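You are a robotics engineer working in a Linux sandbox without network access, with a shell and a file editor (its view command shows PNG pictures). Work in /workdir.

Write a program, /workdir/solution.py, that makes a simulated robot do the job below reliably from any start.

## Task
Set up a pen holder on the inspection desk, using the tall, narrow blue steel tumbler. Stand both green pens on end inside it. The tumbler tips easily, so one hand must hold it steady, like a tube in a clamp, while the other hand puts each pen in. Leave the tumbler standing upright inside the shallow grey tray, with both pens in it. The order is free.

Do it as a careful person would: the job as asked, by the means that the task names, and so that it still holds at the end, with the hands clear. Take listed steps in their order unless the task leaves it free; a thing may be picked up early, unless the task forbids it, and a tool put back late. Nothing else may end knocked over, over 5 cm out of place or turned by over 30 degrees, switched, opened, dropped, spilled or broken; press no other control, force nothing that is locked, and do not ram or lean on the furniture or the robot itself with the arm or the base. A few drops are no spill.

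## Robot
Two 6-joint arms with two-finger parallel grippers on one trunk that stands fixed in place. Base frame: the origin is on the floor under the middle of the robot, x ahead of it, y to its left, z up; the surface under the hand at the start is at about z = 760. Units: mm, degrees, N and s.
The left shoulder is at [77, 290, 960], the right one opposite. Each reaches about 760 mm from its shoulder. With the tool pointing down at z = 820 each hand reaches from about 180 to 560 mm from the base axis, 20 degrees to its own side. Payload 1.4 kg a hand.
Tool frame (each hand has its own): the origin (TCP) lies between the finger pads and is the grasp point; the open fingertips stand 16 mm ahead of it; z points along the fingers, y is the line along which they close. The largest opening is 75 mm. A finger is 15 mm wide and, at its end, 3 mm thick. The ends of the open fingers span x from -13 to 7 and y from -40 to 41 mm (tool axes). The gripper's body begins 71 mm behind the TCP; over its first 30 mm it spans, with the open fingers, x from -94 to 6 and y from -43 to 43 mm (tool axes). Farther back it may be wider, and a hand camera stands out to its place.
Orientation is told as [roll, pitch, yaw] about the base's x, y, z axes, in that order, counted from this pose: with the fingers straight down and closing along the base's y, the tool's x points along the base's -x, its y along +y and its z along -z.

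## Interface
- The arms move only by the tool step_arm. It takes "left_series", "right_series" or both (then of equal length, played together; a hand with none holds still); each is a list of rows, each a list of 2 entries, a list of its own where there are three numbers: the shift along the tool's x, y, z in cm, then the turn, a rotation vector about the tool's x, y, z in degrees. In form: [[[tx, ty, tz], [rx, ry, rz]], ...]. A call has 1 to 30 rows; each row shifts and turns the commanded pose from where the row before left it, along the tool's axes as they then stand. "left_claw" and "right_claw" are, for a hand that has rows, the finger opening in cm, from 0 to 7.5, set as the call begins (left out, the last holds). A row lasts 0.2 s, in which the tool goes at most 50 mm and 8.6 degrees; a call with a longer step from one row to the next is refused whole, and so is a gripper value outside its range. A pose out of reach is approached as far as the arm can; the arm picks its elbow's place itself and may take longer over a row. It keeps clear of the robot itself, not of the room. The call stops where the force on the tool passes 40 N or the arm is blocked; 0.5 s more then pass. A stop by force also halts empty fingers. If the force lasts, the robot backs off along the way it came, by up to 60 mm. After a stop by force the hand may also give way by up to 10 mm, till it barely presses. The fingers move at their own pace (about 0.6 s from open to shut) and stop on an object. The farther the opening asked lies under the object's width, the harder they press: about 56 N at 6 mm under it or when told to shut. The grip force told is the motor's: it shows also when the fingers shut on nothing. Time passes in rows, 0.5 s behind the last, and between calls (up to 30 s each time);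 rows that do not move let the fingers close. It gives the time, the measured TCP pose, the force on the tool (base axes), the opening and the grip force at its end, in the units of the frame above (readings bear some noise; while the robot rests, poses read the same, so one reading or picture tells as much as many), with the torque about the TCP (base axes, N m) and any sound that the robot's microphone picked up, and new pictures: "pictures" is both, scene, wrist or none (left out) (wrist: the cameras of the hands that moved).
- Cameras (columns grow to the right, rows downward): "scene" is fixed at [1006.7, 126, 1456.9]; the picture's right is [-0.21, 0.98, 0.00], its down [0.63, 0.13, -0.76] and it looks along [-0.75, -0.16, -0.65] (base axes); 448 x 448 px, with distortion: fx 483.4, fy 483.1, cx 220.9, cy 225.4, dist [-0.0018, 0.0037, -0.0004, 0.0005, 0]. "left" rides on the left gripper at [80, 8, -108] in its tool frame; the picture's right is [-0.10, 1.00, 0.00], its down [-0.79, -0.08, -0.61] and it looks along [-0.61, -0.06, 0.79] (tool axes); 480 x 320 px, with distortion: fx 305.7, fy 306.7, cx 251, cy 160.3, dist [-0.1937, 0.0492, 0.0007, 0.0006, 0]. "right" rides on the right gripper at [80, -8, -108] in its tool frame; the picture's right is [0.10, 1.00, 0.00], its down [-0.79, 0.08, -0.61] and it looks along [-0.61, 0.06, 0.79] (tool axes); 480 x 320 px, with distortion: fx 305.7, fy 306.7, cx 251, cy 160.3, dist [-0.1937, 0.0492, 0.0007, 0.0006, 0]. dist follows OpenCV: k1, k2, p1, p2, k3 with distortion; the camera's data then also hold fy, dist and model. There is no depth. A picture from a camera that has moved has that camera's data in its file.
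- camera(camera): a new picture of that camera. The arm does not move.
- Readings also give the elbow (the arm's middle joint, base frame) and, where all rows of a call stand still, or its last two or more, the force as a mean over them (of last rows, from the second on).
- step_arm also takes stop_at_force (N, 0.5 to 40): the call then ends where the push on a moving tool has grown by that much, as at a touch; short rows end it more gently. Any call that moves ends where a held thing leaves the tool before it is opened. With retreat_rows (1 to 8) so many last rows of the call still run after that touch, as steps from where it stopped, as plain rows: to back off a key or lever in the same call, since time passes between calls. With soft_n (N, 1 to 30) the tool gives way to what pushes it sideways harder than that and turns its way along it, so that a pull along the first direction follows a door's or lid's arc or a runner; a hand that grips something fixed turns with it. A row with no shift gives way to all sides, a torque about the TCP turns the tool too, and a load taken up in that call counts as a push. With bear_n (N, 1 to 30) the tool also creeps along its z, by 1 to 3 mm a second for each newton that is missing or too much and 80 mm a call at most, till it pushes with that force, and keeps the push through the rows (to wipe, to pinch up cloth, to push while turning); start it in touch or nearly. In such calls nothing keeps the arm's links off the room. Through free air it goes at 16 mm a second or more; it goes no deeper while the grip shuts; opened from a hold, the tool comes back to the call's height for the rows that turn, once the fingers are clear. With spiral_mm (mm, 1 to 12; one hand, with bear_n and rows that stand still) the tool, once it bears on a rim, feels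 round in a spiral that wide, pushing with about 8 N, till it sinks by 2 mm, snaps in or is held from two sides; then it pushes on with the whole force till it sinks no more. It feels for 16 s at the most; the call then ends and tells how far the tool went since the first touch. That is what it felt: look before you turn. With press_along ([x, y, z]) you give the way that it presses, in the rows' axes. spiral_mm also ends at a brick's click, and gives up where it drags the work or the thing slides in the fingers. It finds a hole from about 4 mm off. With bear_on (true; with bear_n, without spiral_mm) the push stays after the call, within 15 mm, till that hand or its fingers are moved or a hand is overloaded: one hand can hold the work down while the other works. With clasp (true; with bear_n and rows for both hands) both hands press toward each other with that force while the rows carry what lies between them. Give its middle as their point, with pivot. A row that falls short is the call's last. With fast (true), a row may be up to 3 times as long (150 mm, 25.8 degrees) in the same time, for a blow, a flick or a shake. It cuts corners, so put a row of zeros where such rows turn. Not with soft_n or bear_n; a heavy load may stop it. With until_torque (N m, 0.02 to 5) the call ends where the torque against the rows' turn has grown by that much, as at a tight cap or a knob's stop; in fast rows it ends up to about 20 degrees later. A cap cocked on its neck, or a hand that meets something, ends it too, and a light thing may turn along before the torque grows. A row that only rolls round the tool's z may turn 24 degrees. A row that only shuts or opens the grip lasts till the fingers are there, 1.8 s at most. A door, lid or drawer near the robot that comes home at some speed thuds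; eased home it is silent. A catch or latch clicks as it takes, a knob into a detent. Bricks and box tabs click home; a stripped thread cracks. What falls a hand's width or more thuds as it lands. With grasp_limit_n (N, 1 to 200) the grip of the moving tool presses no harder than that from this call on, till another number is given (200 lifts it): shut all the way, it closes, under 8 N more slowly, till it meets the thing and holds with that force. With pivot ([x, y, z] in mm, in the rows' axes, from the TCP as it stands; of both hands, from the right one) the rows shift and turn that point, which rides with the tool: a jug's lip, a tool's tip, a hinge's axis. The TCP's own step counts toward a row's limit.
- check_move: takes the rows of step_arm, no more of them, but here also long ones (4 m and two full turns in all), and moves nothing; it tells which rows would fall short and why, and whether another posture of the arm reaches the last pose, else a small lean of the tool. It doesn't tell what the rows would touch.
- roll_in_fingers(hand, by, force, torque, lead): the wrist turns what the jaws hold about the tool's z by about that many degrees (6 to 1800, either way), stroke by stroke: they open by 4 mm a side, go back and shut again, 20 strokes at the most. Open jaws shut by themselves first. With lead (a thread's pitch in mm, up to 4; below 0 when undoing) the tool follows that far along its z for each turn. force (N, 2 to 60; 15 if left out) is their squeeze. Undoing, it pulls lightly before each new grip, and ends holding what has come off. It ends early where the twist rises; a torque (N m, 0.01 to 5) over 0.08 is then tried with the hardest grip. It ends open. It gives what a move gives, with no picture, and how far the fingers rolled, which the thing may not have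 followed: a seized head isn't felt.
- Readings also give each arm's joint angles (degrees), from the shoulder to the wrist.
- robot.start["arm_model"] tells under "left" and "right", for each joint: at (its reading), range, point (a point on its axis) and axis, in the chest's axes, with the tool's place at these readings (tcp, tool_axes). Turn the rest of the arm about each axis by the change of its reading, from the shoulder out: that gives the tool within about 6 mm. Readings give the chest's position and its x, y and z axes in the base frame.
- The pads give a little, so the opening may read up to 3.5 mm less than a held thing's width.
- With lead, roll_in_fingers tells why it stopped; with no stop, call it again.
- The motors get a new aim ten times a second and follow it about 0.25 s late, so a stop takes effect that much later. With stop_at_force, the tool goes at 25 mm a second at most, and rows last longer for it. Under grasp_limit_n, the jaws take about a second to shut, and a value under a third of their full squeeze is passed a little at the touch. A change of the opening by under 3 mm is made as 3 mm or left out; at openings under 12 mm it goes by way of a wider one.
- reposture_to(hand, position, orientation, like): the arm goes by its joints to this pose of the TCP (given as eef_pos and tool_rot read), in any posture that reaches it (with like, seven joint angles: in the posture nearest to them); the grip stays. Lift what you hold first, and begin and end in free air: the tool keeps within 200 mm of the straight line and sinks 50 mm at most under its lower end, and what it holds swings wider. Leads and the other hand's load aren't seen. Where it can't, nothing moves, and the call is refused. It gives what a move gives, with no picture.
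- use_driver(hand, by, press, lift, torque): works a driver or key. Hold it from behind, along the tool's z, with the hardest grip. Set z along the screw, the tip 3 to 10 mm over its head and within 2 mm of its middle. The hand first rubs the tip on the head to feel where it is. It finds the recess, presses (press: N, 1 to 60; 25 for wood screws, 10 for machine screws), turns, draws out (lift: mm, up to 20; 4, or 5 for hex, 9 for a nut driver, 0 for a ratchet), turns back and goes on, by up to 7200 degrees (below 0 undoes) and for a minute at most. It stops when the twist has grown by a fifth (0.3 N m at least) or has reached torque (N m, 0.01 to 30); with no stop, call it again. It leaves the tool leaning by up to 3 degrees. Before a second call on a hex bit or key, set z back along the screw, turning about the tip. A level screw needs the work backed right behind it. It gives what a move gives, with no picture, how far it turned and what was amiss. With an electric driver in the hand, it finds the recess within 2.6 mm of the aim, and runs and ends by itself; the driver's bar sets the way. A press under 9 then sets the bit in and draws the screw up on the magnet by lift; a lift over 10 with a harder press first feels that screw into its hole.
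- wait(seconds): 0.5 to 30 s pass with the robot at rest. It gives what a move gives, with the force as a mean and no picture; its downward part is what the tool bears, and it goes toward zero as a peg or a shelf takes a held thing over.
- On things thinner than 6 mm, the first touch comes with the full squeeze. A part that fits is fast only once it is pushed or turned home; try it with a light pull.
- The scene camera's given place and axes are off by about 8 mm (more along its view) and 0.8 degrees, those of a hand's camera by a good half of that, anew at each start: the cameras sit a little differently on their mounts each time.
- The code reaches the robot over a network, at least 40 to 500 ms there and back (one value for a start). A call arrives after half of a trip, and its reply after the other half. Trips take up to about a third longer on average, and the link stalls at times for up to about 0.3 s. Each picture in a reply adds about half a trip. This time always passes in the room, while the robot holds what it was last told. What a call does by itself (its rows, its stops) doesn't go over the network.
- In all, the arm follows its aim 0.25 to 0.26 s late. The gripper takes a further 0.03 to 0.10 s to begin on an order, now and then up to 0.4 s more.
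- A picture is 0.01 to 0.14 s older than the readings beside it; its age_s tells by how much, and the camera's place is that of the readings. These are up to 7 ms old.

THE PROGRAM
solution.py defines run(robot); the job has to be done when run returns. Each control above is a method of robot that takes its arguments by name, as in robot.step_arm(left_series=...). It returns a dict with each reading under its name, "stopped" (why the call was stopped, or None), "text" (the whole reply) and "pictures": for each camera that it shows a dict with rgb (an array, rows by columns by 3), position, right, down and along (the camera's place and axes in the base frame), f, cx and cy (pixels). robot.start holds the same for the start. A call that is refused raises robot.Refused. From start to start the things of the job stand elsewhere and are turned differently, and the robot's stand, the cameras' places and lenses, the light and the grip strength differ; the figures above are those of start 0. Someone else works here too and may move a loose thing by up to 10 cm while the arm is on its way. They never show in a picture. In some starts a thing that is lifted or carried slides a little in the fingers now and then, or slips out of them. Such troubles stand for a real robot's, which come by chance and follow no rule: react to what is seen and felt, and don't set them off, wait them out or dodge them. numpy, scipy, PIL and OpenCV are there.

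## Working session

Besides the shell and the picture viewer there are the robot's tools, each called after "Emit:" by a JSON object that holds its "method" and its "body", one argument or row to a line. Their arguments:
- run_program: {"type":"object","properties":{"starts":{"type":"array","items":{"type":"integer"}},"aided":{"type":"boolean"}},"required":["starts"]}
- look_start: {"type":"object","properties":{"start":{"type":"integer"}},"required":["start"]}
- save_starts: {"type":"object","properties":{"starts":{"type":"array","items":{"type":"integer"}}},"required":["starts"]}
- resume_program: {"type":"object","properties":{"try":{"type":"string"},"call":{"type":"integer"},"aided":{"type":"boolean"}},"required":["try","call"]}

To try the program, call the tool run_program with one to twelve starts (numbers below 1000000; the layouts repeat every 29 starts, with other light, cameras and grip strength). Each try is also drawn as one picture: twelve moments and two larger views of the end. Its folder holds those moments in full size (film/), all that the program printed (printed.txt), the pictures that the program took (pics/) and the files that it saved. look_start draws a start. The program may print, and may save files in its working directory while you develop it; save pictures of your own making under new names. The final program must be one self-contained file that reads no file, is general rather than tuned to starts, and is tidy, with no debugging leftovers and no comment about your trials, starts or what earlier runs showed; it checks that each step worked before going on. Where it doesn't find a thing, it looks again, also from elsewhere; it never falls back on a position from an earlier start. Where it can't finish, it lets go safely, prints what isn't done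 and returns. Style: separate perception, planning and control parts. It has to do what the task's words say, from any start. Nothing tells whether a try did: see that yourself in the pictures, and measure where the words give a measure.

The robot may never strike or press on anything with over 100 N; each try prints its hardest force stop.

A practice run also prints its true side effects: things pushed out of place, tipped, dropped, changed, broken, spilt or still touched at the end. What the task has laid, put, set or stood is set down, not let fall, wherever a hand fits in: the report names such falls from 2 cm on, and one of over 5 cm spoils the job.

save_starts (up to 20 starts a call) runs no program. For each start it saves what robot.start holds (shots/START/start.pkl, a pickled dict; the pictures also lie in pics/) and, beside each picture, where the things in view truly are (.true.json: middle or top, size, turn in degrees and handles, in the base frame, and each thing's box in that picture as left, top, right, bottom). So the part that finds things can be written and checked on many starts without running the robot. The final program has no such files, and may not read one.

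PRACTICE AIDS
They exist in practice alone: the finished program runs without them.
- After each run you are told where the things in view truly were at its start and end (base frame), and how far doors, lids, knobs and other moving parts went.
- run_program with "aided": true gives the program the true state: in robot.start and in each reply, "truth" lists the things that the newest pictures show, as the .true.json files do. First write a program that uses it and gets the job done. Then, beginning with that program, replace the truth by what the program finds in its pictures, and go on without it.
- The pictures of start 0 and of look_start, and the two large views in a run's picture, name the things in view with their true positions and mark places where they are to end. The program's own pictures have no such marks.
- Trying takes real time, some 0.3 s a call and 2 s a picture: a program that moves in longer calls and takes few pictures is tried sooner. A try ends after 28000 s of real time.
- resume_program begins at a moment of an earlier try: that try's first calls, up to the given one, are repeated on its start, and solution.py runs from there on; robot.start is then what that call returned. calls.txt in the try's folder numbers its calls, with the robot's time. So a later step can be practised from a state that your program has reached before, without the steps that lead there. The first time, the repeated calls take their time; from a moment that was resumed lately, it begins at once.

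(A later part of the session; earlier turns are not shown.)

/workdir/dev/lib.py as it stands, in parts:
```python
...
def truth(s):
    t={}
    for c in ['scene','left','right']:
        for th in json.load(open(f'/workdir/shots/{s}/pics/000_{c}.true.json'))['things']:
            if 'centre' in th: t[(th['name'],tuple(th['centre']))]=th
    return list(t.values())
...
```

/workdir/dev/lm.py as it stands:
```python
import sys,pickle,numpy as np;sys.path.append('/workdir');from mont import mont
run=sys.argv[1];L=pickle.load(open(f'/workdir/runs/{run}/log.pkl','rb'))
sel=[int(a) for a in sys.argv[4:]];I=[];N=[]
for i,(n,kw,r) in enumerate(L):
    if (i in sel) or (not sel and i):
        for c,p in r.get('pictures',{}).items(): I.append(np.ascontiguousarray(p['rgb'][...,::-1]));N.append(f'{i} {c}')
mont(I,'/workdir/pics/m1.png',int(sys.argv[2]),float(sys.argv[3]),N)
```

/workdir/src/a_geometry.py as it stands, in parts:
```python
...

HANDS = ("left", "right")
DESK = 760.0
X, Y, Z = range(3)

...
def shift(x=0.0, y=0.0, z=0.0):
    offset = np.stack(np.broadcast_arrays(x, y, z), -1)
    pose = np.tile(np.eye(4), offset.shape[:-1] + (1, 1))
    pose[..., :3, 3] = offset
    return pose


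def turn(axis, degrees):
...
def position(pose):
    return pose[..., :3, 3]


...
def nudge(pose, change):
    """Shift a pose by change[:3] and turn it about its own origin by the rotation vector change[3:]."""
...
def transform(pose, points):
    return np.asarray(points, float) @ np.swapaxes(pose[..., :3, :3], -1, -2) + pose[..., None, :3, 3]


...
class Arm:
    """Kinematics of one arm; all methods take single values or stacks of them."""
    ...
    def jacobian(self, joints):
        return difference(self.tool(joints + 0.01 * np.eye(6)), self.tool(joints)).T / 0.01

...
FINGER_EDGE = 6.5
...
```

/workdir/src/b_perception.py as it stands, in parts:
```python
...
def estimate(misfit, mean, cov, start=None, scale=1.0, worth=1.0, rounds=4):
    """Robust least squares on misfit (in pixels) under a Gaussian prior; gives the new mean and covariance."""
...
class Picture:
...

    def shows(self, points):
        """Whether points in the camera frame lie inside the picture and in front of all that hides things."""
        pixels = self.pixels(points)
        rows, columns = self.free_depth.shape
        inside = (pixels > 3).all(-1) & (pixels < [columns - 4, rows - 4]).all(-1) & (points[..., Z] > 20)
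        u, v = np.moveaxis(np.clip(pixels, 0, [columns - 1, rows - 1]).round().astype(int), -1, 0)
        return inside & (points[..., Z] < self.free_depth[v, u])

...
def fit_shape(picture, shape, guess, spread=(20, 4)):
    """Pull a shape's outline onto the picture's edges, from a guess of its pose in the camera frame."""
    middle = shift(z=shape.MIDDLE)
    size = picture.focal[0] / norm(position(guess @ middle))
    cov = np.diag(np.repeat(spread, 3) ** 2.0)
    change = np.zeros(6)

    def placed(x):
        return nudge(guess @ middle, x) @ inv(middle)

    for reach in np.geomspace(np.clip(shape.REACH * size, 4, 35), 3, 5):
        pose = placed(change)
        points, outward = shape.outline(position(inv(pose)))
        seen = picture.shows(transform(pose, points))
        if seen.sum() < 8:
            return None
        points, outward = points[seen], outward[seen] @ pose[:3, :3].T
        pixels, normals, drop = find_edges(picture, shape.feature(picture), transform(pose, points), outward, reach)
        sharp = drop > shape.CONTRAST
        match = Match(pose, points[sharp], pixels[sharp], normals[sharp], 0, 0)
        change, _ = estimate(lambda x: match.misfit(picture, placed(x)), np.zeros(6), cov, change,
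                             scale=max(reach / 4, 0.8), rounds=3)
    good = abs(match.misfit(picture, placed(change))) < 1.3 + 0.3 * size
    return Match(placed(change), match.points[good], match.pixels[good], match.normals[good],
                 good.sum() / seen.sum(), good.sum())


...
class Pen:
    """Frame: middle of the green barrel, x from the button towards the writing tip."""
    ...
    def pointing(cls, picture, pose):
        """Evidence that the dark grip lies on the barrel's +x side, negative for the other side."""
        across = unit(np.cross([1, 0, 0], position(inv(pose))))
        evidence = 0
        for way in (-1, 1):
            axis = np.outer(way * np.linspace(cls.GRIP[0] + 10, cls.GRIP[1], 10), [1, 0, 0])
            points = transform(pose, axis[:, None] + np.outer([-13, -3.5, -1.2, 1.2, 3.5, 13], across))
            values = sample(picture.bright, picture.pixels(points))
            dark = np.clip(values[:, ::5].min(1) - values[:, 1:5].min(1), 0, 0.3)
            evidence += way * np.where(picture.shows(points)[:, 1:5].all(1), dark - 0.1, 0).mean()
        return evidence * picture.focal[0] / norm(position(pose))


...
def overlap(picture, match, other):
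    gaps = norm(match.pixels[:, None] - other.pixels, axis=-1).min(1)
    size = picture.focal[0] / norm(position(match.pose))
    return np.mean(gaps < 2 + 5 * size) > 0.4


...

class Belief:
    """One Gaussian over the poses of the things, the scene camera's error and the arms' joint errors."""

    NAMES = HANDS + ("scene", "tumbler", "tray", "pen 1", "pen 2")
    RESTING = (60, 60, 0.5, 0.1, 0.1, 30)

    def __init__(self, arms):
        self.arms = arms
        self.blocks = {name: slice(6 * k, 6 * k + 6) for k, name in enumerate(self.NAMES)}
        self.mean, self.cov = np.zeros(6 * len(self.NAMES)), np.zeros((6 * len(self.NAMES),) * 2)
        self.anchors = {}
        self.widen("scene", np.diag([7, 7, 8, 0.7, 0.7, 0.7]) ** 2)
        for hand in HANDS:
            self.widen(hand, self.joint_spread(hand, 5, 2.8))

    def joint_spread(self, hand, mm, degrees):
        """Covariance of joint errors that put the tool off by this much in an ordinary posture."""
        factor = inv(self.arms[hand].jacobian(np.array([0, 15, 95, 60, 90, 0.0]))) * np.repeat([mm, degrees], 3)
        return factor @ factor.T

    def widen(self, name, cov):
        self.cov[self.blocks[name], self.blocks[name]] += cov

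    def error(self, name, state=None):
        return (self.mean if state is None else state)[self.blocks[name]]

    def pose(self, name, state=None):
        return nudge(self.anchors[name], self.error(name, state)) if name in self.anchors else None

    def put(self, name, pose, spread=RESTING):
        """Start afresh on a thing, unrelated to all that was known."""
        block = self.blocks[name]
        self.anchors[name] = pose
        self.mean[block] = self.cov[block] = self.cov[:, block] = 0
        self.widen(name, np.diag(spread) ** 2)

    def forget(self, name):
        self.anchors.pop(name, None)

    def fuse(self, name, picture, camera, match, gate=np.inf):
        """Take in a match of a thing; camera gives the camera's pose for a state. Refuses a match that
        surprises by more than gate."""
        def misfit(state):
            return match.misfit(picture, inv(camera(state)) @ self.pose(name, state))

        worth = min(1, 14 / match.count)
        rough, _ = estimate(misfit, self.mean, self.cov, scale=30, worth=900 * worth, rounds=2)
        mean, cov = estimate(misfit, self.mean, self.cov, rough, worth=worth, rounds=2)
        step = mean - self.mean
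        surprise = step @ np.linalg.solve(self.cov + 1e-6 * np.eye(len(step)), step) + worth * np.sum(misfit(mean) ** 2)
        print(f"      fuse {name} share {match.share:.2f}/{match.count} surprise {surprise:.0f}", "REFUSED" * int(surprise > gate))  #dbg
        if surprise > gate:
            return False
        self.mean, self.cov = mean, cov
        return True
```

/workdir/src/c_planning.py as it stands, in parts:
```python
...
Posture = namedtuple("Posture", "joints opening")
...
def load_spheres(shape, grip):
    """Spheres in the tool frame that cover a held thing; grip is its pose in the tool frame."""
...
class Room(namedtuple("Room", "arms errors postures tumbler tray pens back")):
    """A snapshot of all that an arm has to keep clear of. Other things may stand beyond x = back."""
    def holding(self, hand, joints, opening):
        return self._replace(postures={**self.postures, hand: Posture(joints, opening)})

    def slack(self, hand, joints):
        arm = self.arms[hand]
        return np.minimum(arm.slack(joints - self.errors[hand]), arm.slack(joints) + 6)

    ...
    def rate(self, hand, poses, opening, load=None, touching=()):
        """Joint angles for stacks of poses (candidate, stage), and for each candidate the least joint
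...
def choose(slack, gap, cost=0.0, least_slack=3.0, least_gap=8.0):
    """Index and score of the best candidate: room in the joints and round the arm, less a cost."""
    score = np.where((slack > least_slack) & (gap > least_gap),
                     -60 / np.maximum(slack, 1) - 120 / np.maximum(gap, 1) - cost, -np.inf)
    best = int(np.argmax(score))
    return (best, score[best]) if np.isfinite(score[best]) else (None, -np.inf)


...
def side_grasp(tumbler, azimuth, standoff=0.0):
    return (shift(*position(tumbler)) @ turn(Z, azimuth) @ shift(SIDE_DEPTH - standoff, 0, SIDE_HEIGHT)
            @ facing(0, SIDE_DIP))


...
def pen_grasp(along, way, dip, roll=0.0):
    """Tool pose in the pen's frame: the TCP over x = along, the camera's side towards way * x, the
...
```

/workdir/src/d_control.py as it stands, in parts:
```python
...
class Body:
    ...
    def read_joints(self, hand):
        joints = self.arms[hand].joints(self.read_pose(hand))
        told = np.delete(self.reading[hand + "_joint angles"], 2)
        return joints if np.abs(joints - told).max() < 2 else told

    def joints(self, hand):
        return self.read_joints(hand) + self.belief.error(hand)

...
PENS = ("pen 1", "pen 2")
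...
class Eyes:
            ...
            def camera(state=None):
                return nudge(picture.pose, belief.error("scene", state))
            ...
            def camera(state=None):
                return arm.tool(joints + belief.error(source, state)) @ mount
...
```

```bash
cd /workdir && grep -n "camera\|VARIANT" runs/007_start1/printed.txt | head -24; sed -n 14,48p runs/007_start1/printed.txt | cut -c1-170; python3 - <<'E'
import pickle
L=pickle.load(open('/workdir/runs/007_start1/log.pkl','rb'))
print([i for i,l in enumerate(L) if l[0]=='camera'])
E
```

```text
19:VARIANT pen 1 [np.float64(-36.5), np.int64(1), np.float64(117.0), np.int64(0)] 200
23:    #3 camera {'camera': 'right'}
31:    #6 camera {'camera': 'right'}
47:    #12 camera {'camera': 'right'}
50:    #14 camera {'camera': 'right'}
54:    #16 camera {'camera': 'right'}
59:VARIANT pen 1 [np.float64(-36.5), np.int64(1), np.float64(117.0), np.int64(0)] 15
65:    #22 camera {'camera': 'right'}
73:    #25 camera {'camera': 'right'}
90:    #32 camera {'camera': 'right'}
93:    #34 camera {'camera': 'right'}
97:    #36 camera {'camera': 'right'}
103:VARIANT pen 1 [np.float64(-28.5), np.int64(1), np.float64(117.0), np.int64(0)] 200
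109:    #43 camera {'camera': 'right'}
117:    #46 camera {'camera': 'right'}
134:    #53 camera {'camera': 'right'}
137:    #55 camera {'camera': 'right'}
141:    #57 camera {'camera': 'right'}
150:VARIANT pen 2 [np.float64(-36.5), np.int64(1), np.float64(117.0), np.int64(0)] 200
156:    #65 camera {'camera': 'right'}
164:    #68 camera {'camera': 'right'}
177:    #73 camera {'camera': 'right'}
180:    #75 camera {'camera': 'right'}
184:    #77 camera {'camera': 'right'}
      fuse pen 2 share 1.00/36 surprise 7 
      fuse pen 1 share 0.92/33 surprise 16 
pen 1 [ 306.  -145.3  764.8] Plan(score=np.float64(-24.426657588291175), joints=array([[33.7, 55.5, 67.9, 83.5, 91.3, -2.6],
       [33.7, 61.3, 70.1, 75.6, 91.3, -2.6]]), choice=[np.float64(-36.5), np.int64(1), np.float64(117.0), np.int64(0)])
    #1 r n10 {'right_claw': 3.6} t 4.5 [336.5, -123.5, 834.8] F [-4.5, -2.1, 0.1] w 36.0 0.2 
VARIANT pen 1 [np.float64(-36.5), np.int64(1), np.float64(117.0), np.int64(0)] 200
      settle [-0.5 -1.  -1.7 -0.1  0.8  0.2]
    #2 r n3  t 6.0 [335.8, -125.1, 832.7] F [-8.8, -4.9, 1.5] w 36.0 0.1 
      settle [ 0.2  0.6  0.4 -0.1 -0.2 -0.3]
    #3 camera {'camera': 'right'}
      fuse pen 1 share 0.94/30 surprise 6 
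  err right [-1.2  3.4 -4.  -2.6 -0.7  2.4]
      settle [  0.6  -3.  -33.3   0.3  -0.5  -0.3]
    #4 r n5  t 8.3 [337.6, -125.7, 801.7] F [2.6, 2.8, -0.2] w 36.0 0.0 
      settle [-0.9 -2.2 -2.1 -0.1 -0.2  0. ]
    #5 r n3  t 9.7 [333.5, -129.4, 795.4] F [2.2, 1.2, -0.6] w 36.0 0.0 
      settle end [ 3.1  1.6  4.1  0.2 -0.6  0. ]
    #6 camera {'camera': 'right'}
      adopt pen 1 [ 350.5 -228.6  765.7]
      fuse pen 1 share 1.00/24 surprise 9 
  err right [ 0.2  3.5 -8.4 -2.1 -0.4  2.4]
  TRUTH before [([347.0, -246.0, 765.0], -131.0, 162, [759.0, 772.0]), ([426.0, -55.0, 765.0], 95.0, 0, [760.0, 770.0])]
  believed [ 339.4 -238.8  765.1] -131.3788390727727
      settle [ 43.3 -70.2  -3.3  -0.2  -0.9  12.1]
    #7 r n8  t 12.8 [374.2, -200.5, 788.0] F [4.9, 2.3, -0.9] w 36.0 0.0 
      settle [ 0.7 -0.   2.8  0.4 -0.5  0.2]
    #8 r n3  t 14.2 [375.4, -201.0, 790.0] F [5.4, 2.6, -1.7] w 36.0 0.0 
      settle [-0.5  0.4  0.8  0.1  0.1  0.1]
    #9 r n3  t 15.6 [375.6, -201.0, 790.3] F [4.4, 2.3, -2.0] w 36.0 0.0 
      settle [-0.7  0.4  0.5 -0.1  0.  -0.2]
    #10 r n6 {'bear_n': 2, 'press_along': [-0.45306748365642385, -0.0006197500013504403, 0.8914760070597367]} t 17.8 [378.8, -199.7, 782.5] F [0.26, 0.26, 1.44] w 36.0 0.
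  touch [-3.8 -0.9  0.3 -0.6  1.1 -0.1]
    #11 r n6 {'grasp_limit_n': 200, 'right_claw': 0.0} t 20.0 [380.7, -199.1, 785.2] F [-0.85, 0.06, 2.22] w 0.0 38.9 
    #12 camera {'camera': 'right'}
  TRUTH gripped [([347.0, -248.0, 765.0], -129.0, 179, [760.0, 770.0]), ([426.0, -55.0, 765.0], 95.0, 0, [760.0, 770.0])]
[3, 6, 12, 14, 16, 22, 25, 32, 34, 36, 43, 46, 53, 55, 57, 65, 68, 73, 75, 77, 83, 86]
```

```bash
cd /workdir && python3 dev/lm.py 007_start1 3 1.0 3 6 12 22 25 32 43 46 53 83 86 75
```

```text
(no output)
```

View /workdir/pics/m1.png

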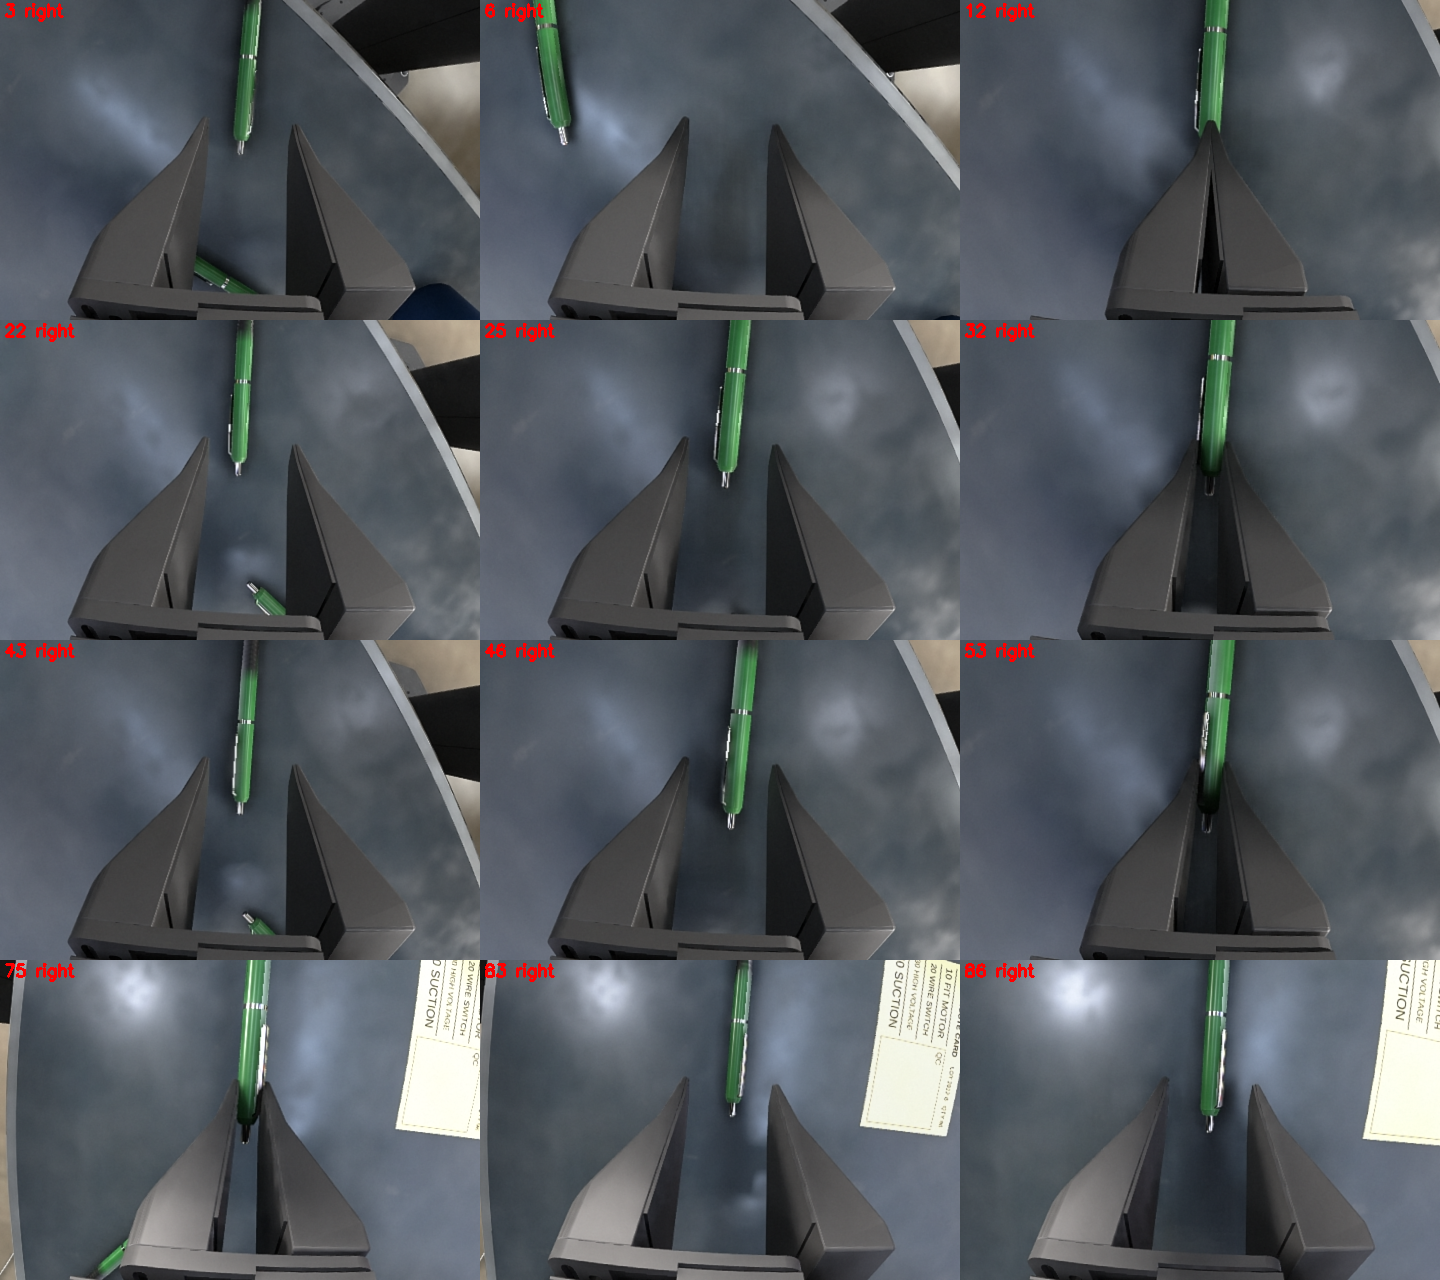

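```bash
cd /workdir && cat > dev/g2.py <<'E'
exec(open('/workdir/dev/lib.py').read())
rows=[]
for s in range(29):
    tr=truth(s);c=[t for t in tr if 'route card' in t['name']]
    cx=c[0]['centre'][0];cy=c[0]['centre'][1]+(150 if 'head' in c[0]['name'] else -180)
    def ext(t):
        a=np.radians(t['yaw']);return abs(np.cos(a))*t['size'][0]/2+abs(np.sin(a))*t['size'][1]/2
    o=[]
    for t in tr:
        if t['name'] in('pen','steel tumbler','sample tray'):
            e=34 if 'tumb' in t['name'] else ext(t)
            rows.append((t['name'],t['centre'][0]-cx,t['centre'][0]-cx-e,t['centre'][0]-cx+e,t['centre'][1]-cy,cx))
for n in('pen','steel tumbler','sample tray'):
    a=np.array([r[1:] for r in rows if r[0]==n]);print(n,'centre/min/max/y/cardx',a.min(0),a.max(0))
print(sorted(set(r[-1] for r in rows)))
arms={h:Arm(h,[0,0,960]) for h in HANDS}
home={'left':Posture(np.array([30.7,15.1,89.7,75.1,89.6,30.7]),75),'right':Posture(np.array([-20,0,90,75,90,0]),75)}
def room(T,**k): return Room(arms,{h:np.zeros(6) for h in HANDS},home,T,None,{},900)
for dip in(8,18,28):
  SIDE_DIP=dip
  print('left: best slack (azimuth) for held at 0 and +55, dip',dip)
  for x in range(280,620,40):
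    line=[]
    for y in range(450,-251,-70):
        T=shift(x,y,DESK);az=np.arange(-120,121,5.)
        P=shift(z=np.array([0,55.]))@side_grasp(T,az)[:,None]
        j,sl,gap=room(None).rate('left',P,66);sl=np.where(gap>8,sl,-9);b=np.argmax(sl-abs(az+50)/30);line.append(f'{sl[b]:3.0f}({az[b]:4.0f})')
    print(x,' '.join(line))
E
python3 dev/g2.py
```

```text
Traceback (most recent call last):
  File "/workdir/dev/g2.py", line 5, in <module>
    cx=c[0]['centre'][0];cy=c[0]['centre'][1]+(150 if 'head' in c[0]['name'] else -180)
       ~^^^
IndexError: list index out of range
```

```bash
cd /workdir && sed -i "s/^    cx=c\[0\]/    if not c: print('no card',s,[(t['name'],t['centre']) for t in tr]);continue\n    cx=c[0]/" dev/g2.py && python3 dev/g2.py
```

```text
no card 2 [('steel tumbler', [563.0, 13.0, 850.0]), ('pen', [558.0, -119.0, 765.0]), ('pen', [434.0, -45.0, 765.0]), ('sample tray', [490.0, 198.0, 780.0])]
no card 13 [('steel tumbler', [557.0, -137.0, 850.0]), ('pen', [450.0, -333.0, 765.0]), ('pen', [431.0, -168.0, 765.0]), ('sample tray', [544.0, 257.0, 780.0])]
no card 21 [('steel tumbler', [498.0, -100.0, 850.0]), ('pen', [601.0, -345.0, 765.0]), ('pen', [590.0, -89.0, 765.0]), ('sample tray', [524.0, 271.0, 780.0])]
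pen centre/min/max/y/cardx [-285.  -326.3 -270.3 -402.   560. ] [ -97.  -113.9  -31.8  -83.   660. ]
steel tumbler centre/min/max/y/cardx [-266. -300. -232. -169.  560.] [ -92. -126.  -58.   84.  660.]
sample tray centre/min/max/y/cardx [-241.  -335.3 -156.    78.   560. ] [-133.  -213.1  -46.8  306.   660. ]
[560.0, 610.0, 660.0]
left: best slack (azimuth) for held at 0 and +55, dip 8
280   8( -15)   7( -25)   7( -40)   6( -60)   9(  15)  12( -90)  20( -95)  27( -15)  31( -20)  35( -25)  38( -45)
320  12( -15)  10( -30)   8( -45)   9( -60)  12(  20)  15( -85)  24(  -5)  28( -95)  31( -20)  38( -25)  38( -50)
360  17( -20)  14( -30)  13( -45)  12( -60)  16( -70)  22(  10)  27(   0)  30( -90)  34( -15)  38( -25)  36( -60)
400  23( -20)  20( -30)  17( -45)  20( -55)  22( -65)  24( -75)  29( -80)  32( -85)  36( -90)  38( -30)  32( -55)
440  27( -20)  26( -30)  25( -40)  25( -50)  26( -60)  28( -70)  30( -75)  34( -80)  39( -10)  38( -40)  28( -55)
480  28( -20)  27( -30)  27( -40)  28( -50)  28( -60)  30( -65)  32( -70)  36( -75)  38( -70)  34( -50)  24( -50)
520  31( -20)  30( -30)  31( -40)  30( -50)  31( -55)  32( -65)  36( -70)  39( -70)  37( -50)  29( -50)  18( -50)
560  35( -20)  34( -30)  33( -40)  33( -45)  34( -55)  38( -60)  39( -65)  37( -50)  33( -40)  23( -45)   9( -50)
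600  39( -20)  38( -30)  36( -35)  37( -45)  39( -50)  38( -50)  38( -45)  34( -35)  27( -40)  16( -45)  -9( -50)
left: best slack (azimuth) for held at 0 and +55, dip 18
280  18( -15)  16( -30)  16( -50)  16( -65)  17( -80)  21( -90)  27( -95)  34( -95)  45( -30)  46( -50)  37( -65)
320  20( -20)  18( -30)  18( -45)  18( -60)  20( -75)  24( -85)  30( -90)  39( -15)  48( -30)  44( -60)  35( -60)
360  25( -20)  21( -30)  21( -45)  21( -60)  24( -70)  29(  10)  34( -80)  43( -15)  47( -30)  41( -55)  32( -60)
400  30( -20)  26( -30)  25( -45)  27( -55)  29( -65)  33( -70)  40( -75)  48( -75)  46( -60)  38( -50)  28( -55)
440  34( -20)  32( -30)  31( -40)  32( -50)  34( -60)  39( -65)  44( -65)  47( -65)  42( -50)  34( -50)  24( -55)
480  41( -15)  38( -25)  36( -35)  38( -45)  39( -50)  44( -60)  47( -60)  45( -45)  38( -50)  30( -50)  18( -50)
520  47( -10)  44( -20)  43( -30)  45( -40)  46( -45)  47( -50)  45( -40)  40( -40)  33( -45)  24( -50)  10( -50)
560  46(   0)  47( -15)  47( -25)  47( -30)  46( -35)  45( -25)  41( -30)  35( -40)  28( -40)  18( -45)  -9( -50)
600  42(  10)  44(   5)  45(  -5)  44( -10)  43( -15)  40( -25)  35( -30)  30( -35)  21( -40)   7( -45)  -9( -50)
left: best slack (azimuth) for held at 0 and +55, dip 28
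280  27( -20)  26( -35)  25( -55)  26( -70)  27( -85)  29( -95)  34( -95)  41( -95)  48( -40)  41( -60)  32( -65)
320  30( -20)  28( -35)  27( -50)  28( -65)  28( -80)  33( -85)  38( -90)  45( -90)  47( -55)  39( -60)  29( -60)
360  33( -20)  31( -35)  29( -50)  30( -60)  32( -70)  35( -80)  41( -80)  48( -20)  44( -50)  36( -55)  25( -60)
400  38( -20)  34( -35)  34( -45)  34( -55)  37( -65)  40( -70)  46( -75)  48( -50)  41( -50)  32( -50)  21( -55)
440  41( -15)  40( -30)  38( -40)  39( -50)  41( -60)  46( -65)  47( -55)  44( -45)  37( -50)  28( -50)  15( -55)
480  47( -15)  45( -25)  44( -35)  45( -45)  46( -50)  47( -50)  45( -35)  40( -45)  32( -50)  23( -50)   7( -50)
520  47(  15)  48( -10)  47( -25)  48( -30)  48( -25)  45( -30)  41( -35)  35( -40)  27( -45)  16( -50)  -9( -50)
560  42(  15)  44(   5)  45(  -5)  45( -10)  43( -20)  40( -25)  36( -30)  30( -35)  21( -40)   6( -45)  -9( -50)
600  37(  10)  39(   5)  40(  -5)  39( -10)  38( -15)  34( -25)  30( -30)  23( -35)  12( -40)  -9( -50)  -9( -50)
```

```bash
cd /workdir && cat > dev/g3.py <<'E'
exec(open('/workdir/dev/lib.py').read())
arms={h:Arm(h,[0,0,960]) for h in HANDS}
home={'left':Posture(np.array([30.7,15.1,89.7,75.1,89.6,30.7]),75),'right':Posture(np.array([-20,0,90,75,90,0]),75)}
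grip=inv(pen_grasp(-33,1,float(sys.argv[2])));top=grip@shift(Pen.BUTTON);front=transform(inv(top),[[FINGER_EDGE,0,16]])[0];print(front)
load=load_spheres(Pen,grip)
def ins(T,az,back,depth,tilt): return T@turn(Z,az)@shift(-back,0,180-depth)@turn(Y,90+tilt)@turn(X,180)@shift(-front[X])@inv(top)
SIDE_DIP=float(sys.argv[1])
A=np.arange(-30,151,7.5)
for x in range(300,620,40):
    line=[]
    for y in range(250,-181,-60):
        T=shift(x,y,DESK);best=(-99,)
        R=Room(arms,{h:np.zeros(6) for h in HANDS},home,T,None,{},900)
        for az in np.arange(-120,1,15.):
            q=arms['left'].joints(side_grasp(T,az));sl0=arms['left'].slack(q)
            if sl0<6: continue
            P=np.stack([ins(T,A,*k) for k in((100,-25,0),(100,-135,0),(0,-135,0),(0,-25,6),(-6,22,12))],1)
            j,sl,gap=R.holding('left',q,66).rate('right',P,10,load,('tumbler',))
            b,sc=choose(np.minimum(sl,sl0),gap)
            if b is not None and sc>best[0]: best=(sc,az,A[b],min(sl[b],sl0),gap[b])
        line.append('%4.0f/%4.0f s%2.0f g%2.0f'%best[1:] if len(best)>1 else ' '*17)
    print(x,'|'.join(line))
E
python3 dev/g3.py 8 123;python3 dev/g3.py 15 123
```

```text
[31.7 -0.   0.2]
300  -60/  82 s 6 g19| -75/ 105 s 7 g24| -90/  90 s 7 g24| -90/  90 s17 g24| -90/  90 s22 g24|-105/  75 s20 g24|-105/  60 s22 g22|-120/   8 s 7 g16
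340  -60/  68 s 5 g18| -75/  90 s 8 g22| -75/  98 s16 g23| -75/  98 s17 g23| -90/  82 s25 g23| -90/  75 s27 g22|-105/  60 s23 g22|-105/  45 s24 g20
380                  | -60/  68 s14 g18| -75/  82 s19 g21| -75/  90 s22 g22| -90/  82 s22 g23| -90/  75 s28 g22| -90/  60 s32 g20|-105/  52 s24 g21
420                  | -75/  52 s 9 g18| -75/  68 s18 g19| -75/  75 s23 g20| -75/  75 s27 g20| -90/  75 s28 g22| -90/  60 s34 g20| -90/  45 s35 g18
460                  |                 | -75/  52 s15 g18| -75/  60 s22 g18| -75/  68 s24 g19| -90/  75 s24 g22| -90/  60 s31 g20| -90/  52 s30 g19
500                  |                 | -90/  45 s 6 g18| -75/  52 s17 g18| -90/  68 s17 g21| -90/  60 s23 g20| -90/  60 s26 g20| -90/  60 s23 g20
540                  |                 |                 | -90/  38 s10 g18| -90/  52 s15 g19| -90/  52 s20 g19| -90/  52 s22 g19| -75/  52 s23 g18
580                  |                 |                 |                 | -90/  38 s 9 g18| -90/  38 s16 g18| -90/  52 s13 g19| -75/  52 s14 g18
[31.7 -0.   0.2]
300  -60/  82 s 9 g14| -75/  98 s14 g22| -90/  90 s14 g24| -90/  90 s22 g24| -90/  90 s25 g24|-105/  75 s24 g24|-120/  60 s17 g24|                 
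340  -75/  68 s 5 g14| -75/  90 s13 g19| -75/  98 s18 g22| -90/  90 s20 g24| -90/  82 s29 g22|-105/  75 s22 g24|-105/  60 s27 g19|-120/  52 s15 g22
380                  | -75/  75 s12 g15| -90/  90 s14 g24| -90/  90 s19 g24| -90/  82 s26 g22|-105/  75 s19 g24|-105/  68 s22 g22|-120/  52 s17 g22
420                  | -90/  60 s 7 g15| -90/  82 s12 g22| -90/  82 s18 g22| -90/  82 s24 g22|-105/  75 s18 g24|-105/  68 s22 g22|-105/  52 s26 g17
460                  |                 | -90/  60 s13 g15|-105/  75 s13 g24| -90/  75 s21 g19|-105/  75 s16 g24|-105/  68 s20 g22|-105/  60 s18 g19
500                  |                 | -90/  45 s 6 g12| -90/  60 s15 g15|-105/  75 s13 g24|-105/  75 s15 g24|-105/  68 s15 g22| -90/  60 s21 g15
540                  |                 |                 | -90/  45 s 9 g12| -90/  52 s15 g14| -90/  60 s17 g15| -90/  60 s19 g15| -75/  60 s18 g12
580                  |                 |                 |                 | -90/  45 s 7 g12| -90/  52 s11 g14| -90/  60 s 7 g15| -75/  60 s 8 g12
```

```bash
cd /workdir && python3 - <<'E'
import re
p='src/b_perception.py';s=open(p).read()
i=s.index('class Belief:')
s=s[:i]+'''class Belief:
    """One Gaussian over the poses of the things, the scene camera's error and the arms' joint errors.
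    A thing that a hand carries is placed in that hand's tool frame."""

    NAMES = HANDS + ("scene", "tumbler", "tray") + PENS

    def __init__(self, arms):
        self.arms = arms
        self.blocks = {name: slice(6 * k, 6 * k + 6) for k, name in enumerate(self.NAMES)}
        self.mean, self.cov = np.zeros(6 * len(self.NAMES)), np.zeros((6 * len(self.NAMES),) * 2)
        self.read_joints, self.anchors, self.carriers = {}, {}, {}
        self.loosen("scene", (7, 7, 8, 0.7, 0.7, 0.7))
        for hand in HANDS:
            self.loosen_joints(hand, 5, 2.8)

    def loosen(self, name, spread):
        self.cov[self.blocks[name], self.blocks[name]] += np.diag(spread) ** 2

    def loosen_joints(self, hand, mm, degrees):
        """Allow for further joint errors that put the tool off by this much in an ordinary posture."""
        factor = inv(self.arms[hand].jacobian(np.array([0, 15, 95, 60, 90, 0.0]))) * np.repeat([mm, degrees], 3)
        self.cov[self.blocks[hand], self.blocks[hand]] += factor @ factor.T

    def error(self, name, state=None):
        return (self.mean if state is None else state)[self.blocks[name]]

    def joints(self, hand, state=None):
        return self.read_joints[hand] + self.error(hand, state)

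    def tool(self, hand, state=None):
        return self.arms[hand].tool(self.joints(hand, state))

    def knows(self, name):
        return name in self.anchors

    def pose(self, name, state=None):
        if not self.knows(name):
            return None
        pose = nudge(self.anchors[name], self.error(name, state))
        return self.tool(self.carriers[name], state) @ pose if name in self.carriers else pose

    def grip(self, name):
        """Pose of a carried thing in the tool frame."""
        return nudge(self.anchors[name], self.error(name))

    def put(self, name, pose, spread, carrier=None):
        """Start afresh on a thing, unrelated to all that was known."""
        self.forget(name)
        if carrier is not None:
            self.carriers[name], pose = carrier, inv(self.tool(carrier)) @ pose
        self.anchors[name] = pose
        block = self.blocks[name]
        self.mean[block] = self.cov[block] = self.cov[:, block] = 0
        self.loosen(name, spread)

    def forget(self, name):
        self.anchors.pop(name, None)
        self.carriers.pop(name, None)

    def fuse(self, name, picture, camera, match, gate):
        """Take in a match of a thing; camera gives the camera's pose for a state. Refuses a match that
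        surprises by more than gate."""
        noise = 0.8 + 0.4 * picture.scale(match.pose)

        def misfit(state):
            return match.misfit(picture, inv(camera(state)) @ self.pose(name, state)) / noise

        worth = min(1, 14 / match.count)
        rough, _ = estimate(misfit, self.mean, self.cov, scale=30, worth=900 * worth, rounds=2)
        mean, cov = estimate(misfit, self.mean, self.cov, rough, worth=worth, rounds=2)
        step = mean - self.mean
        surprise = step @ np.linalg.solve(self.cov + 1e-6 * np.eye(len(step)), step) + worth * np.sum(misfit(mean) ** 2)
        print(f"      fuse {name} share {match.share:.2f}/{match.count} surprise {surprise:.0f}", "REFUSED" * int(surprise > gate))  #dbg
        if surprise > gate:
            return False
        self.mean, self.cov = mean, cov
        return True

    def adopt(self, name, pose, spread, picture, camera, match):
        """Begin anew on a thing at this pose, provided that a match bears it out."""
        before = dict(self.anchors), self.mean.copy(), self.cov.copy()
        self.put(name, pose, spread)
        print("      adopt", name, position(pose))  #dbg
        if self.fuse(name, picture, camera, match, 30):
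            return True
        self.anchors, self.mean, self.cov = before
        return False


'''
s=s.replace('''    def shows(self, points):''','''    def scale(self, pose):
        """Pixels to the mm at a pose in the camera frame."""
        return self.focal[0] / norm(position(pose))

    def shows(self, points):''')
s=s.replace("size = picture.focal[0] / norm(position(guess @ middle))","size = picture.scale(guess @ middle)")
s=s.replace('''    size = picture.focal[0] / norm(position(match.pose))
    return np.mean(gaps < 2 + 5 * size) > 0.4''','''    return np.mean(gaps < 2 + 5 * picture.scale(match.pose)) > 0.4''')
s=s.replace("return evidence * picture.focal[0] / norm(position(pose))","return evidence * picture.scale(pose)")
open(p,'w').write(s)
p='src/a_geometry.py';s=open(p).read()
s=s.replace('HANDS = ("left", "right")\n','HANDS = ("left", "right")\nPENS = ("pen 1", "pen 2")\n')
open(p,'w').write(s)
E
python3 - <<'E'
import pickle
L=pickle.load(open('/workdir/runs/006_start10/log.pkl','rb'))
print([(i,l[1]) for i,l in enumerate(L) if l[0]=='camera'])
E
python3 dev/lm.py 006_start10 3 1.0 2 5 8 13 15 16 4 6 7
```

```text
[(2, {'camera': 'left'}), (5, {'camera': 'left'}), (8, {'camera': 'left'}), (13, {'camera': 'left'}), (15, {'camera': 'left'}), (16, {'camera': 'scene'}), (19, {'camera': 'right'}), (22, {'camera': 'right'}), (26, {'camera': 'right'}), (28, {'camera': 'right'}), (30, {'camera': 'right'})]
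```

View /workdir/pics/m1.png

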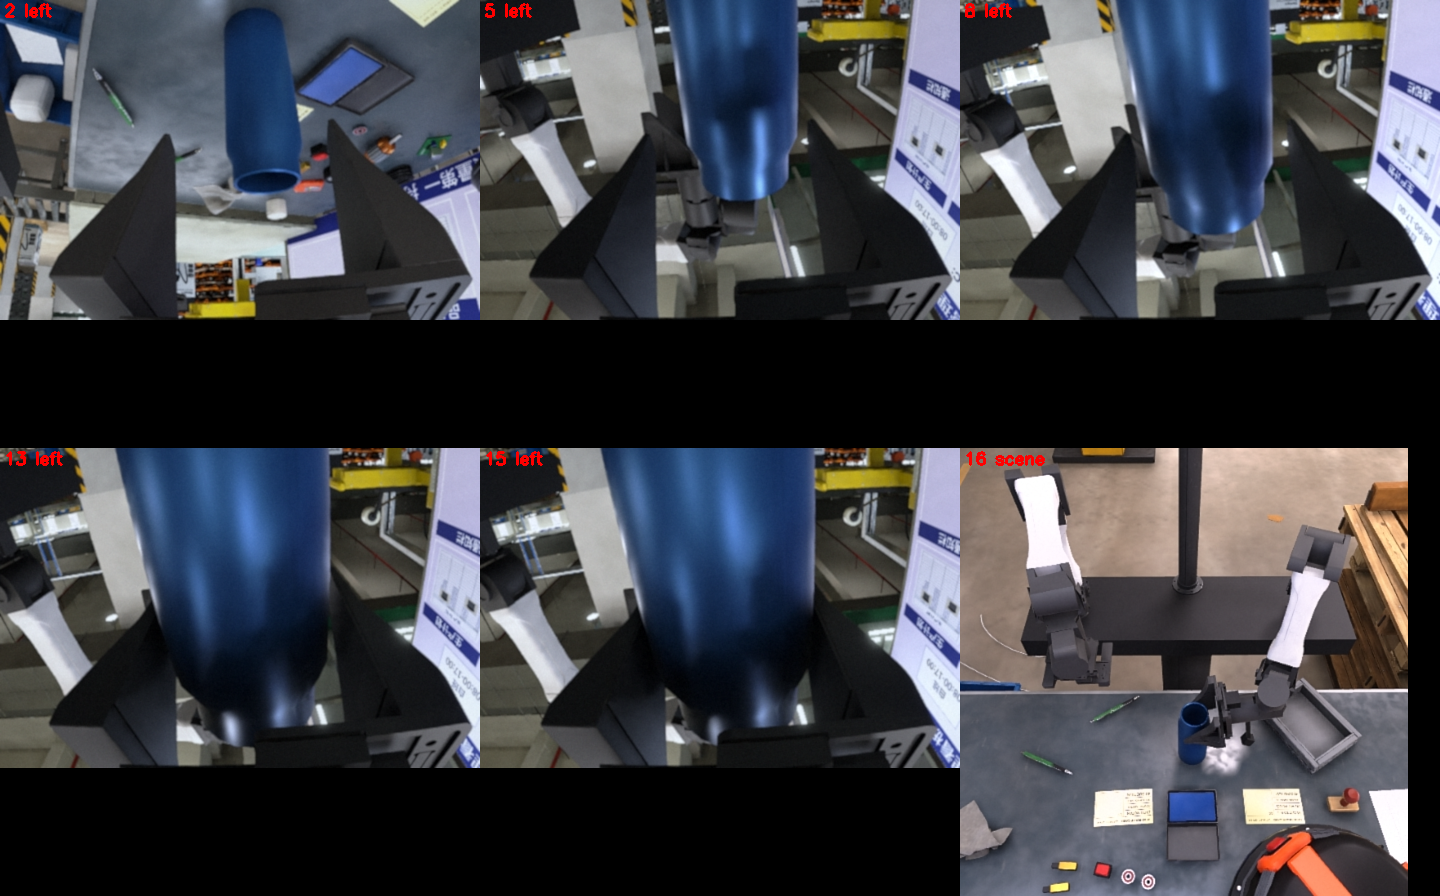

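```bash
cd /workdir && grep -n "def adopt\|def loosen\|def scale\|^PENS" src/*.py && wc -l src/*.py
```

```text
src/a_geometry.py:13:PENS = ("pen 1", "pen 2")
src/b_perception.py:53:    def scale(self, pose):
src/b_perception.py:444:    def loosen(self, name, spread):
src/b_perception.py:447:    def loosen_joints(self, hand, mm, degrees):
src/b_perception.py:507:    def adopt(self, name, pose, spread, picture, camera, match):
src/d_control.py:94:PENS = ("pen 1", "pen 2")
src/d_control.py:137:    def adopt(self, view, name, match, height):
  169 src/a_geometry.py
  517 src/b_perception.py
  190 src/c_planning.py
  212 src/d_control.py
 1088 total
```

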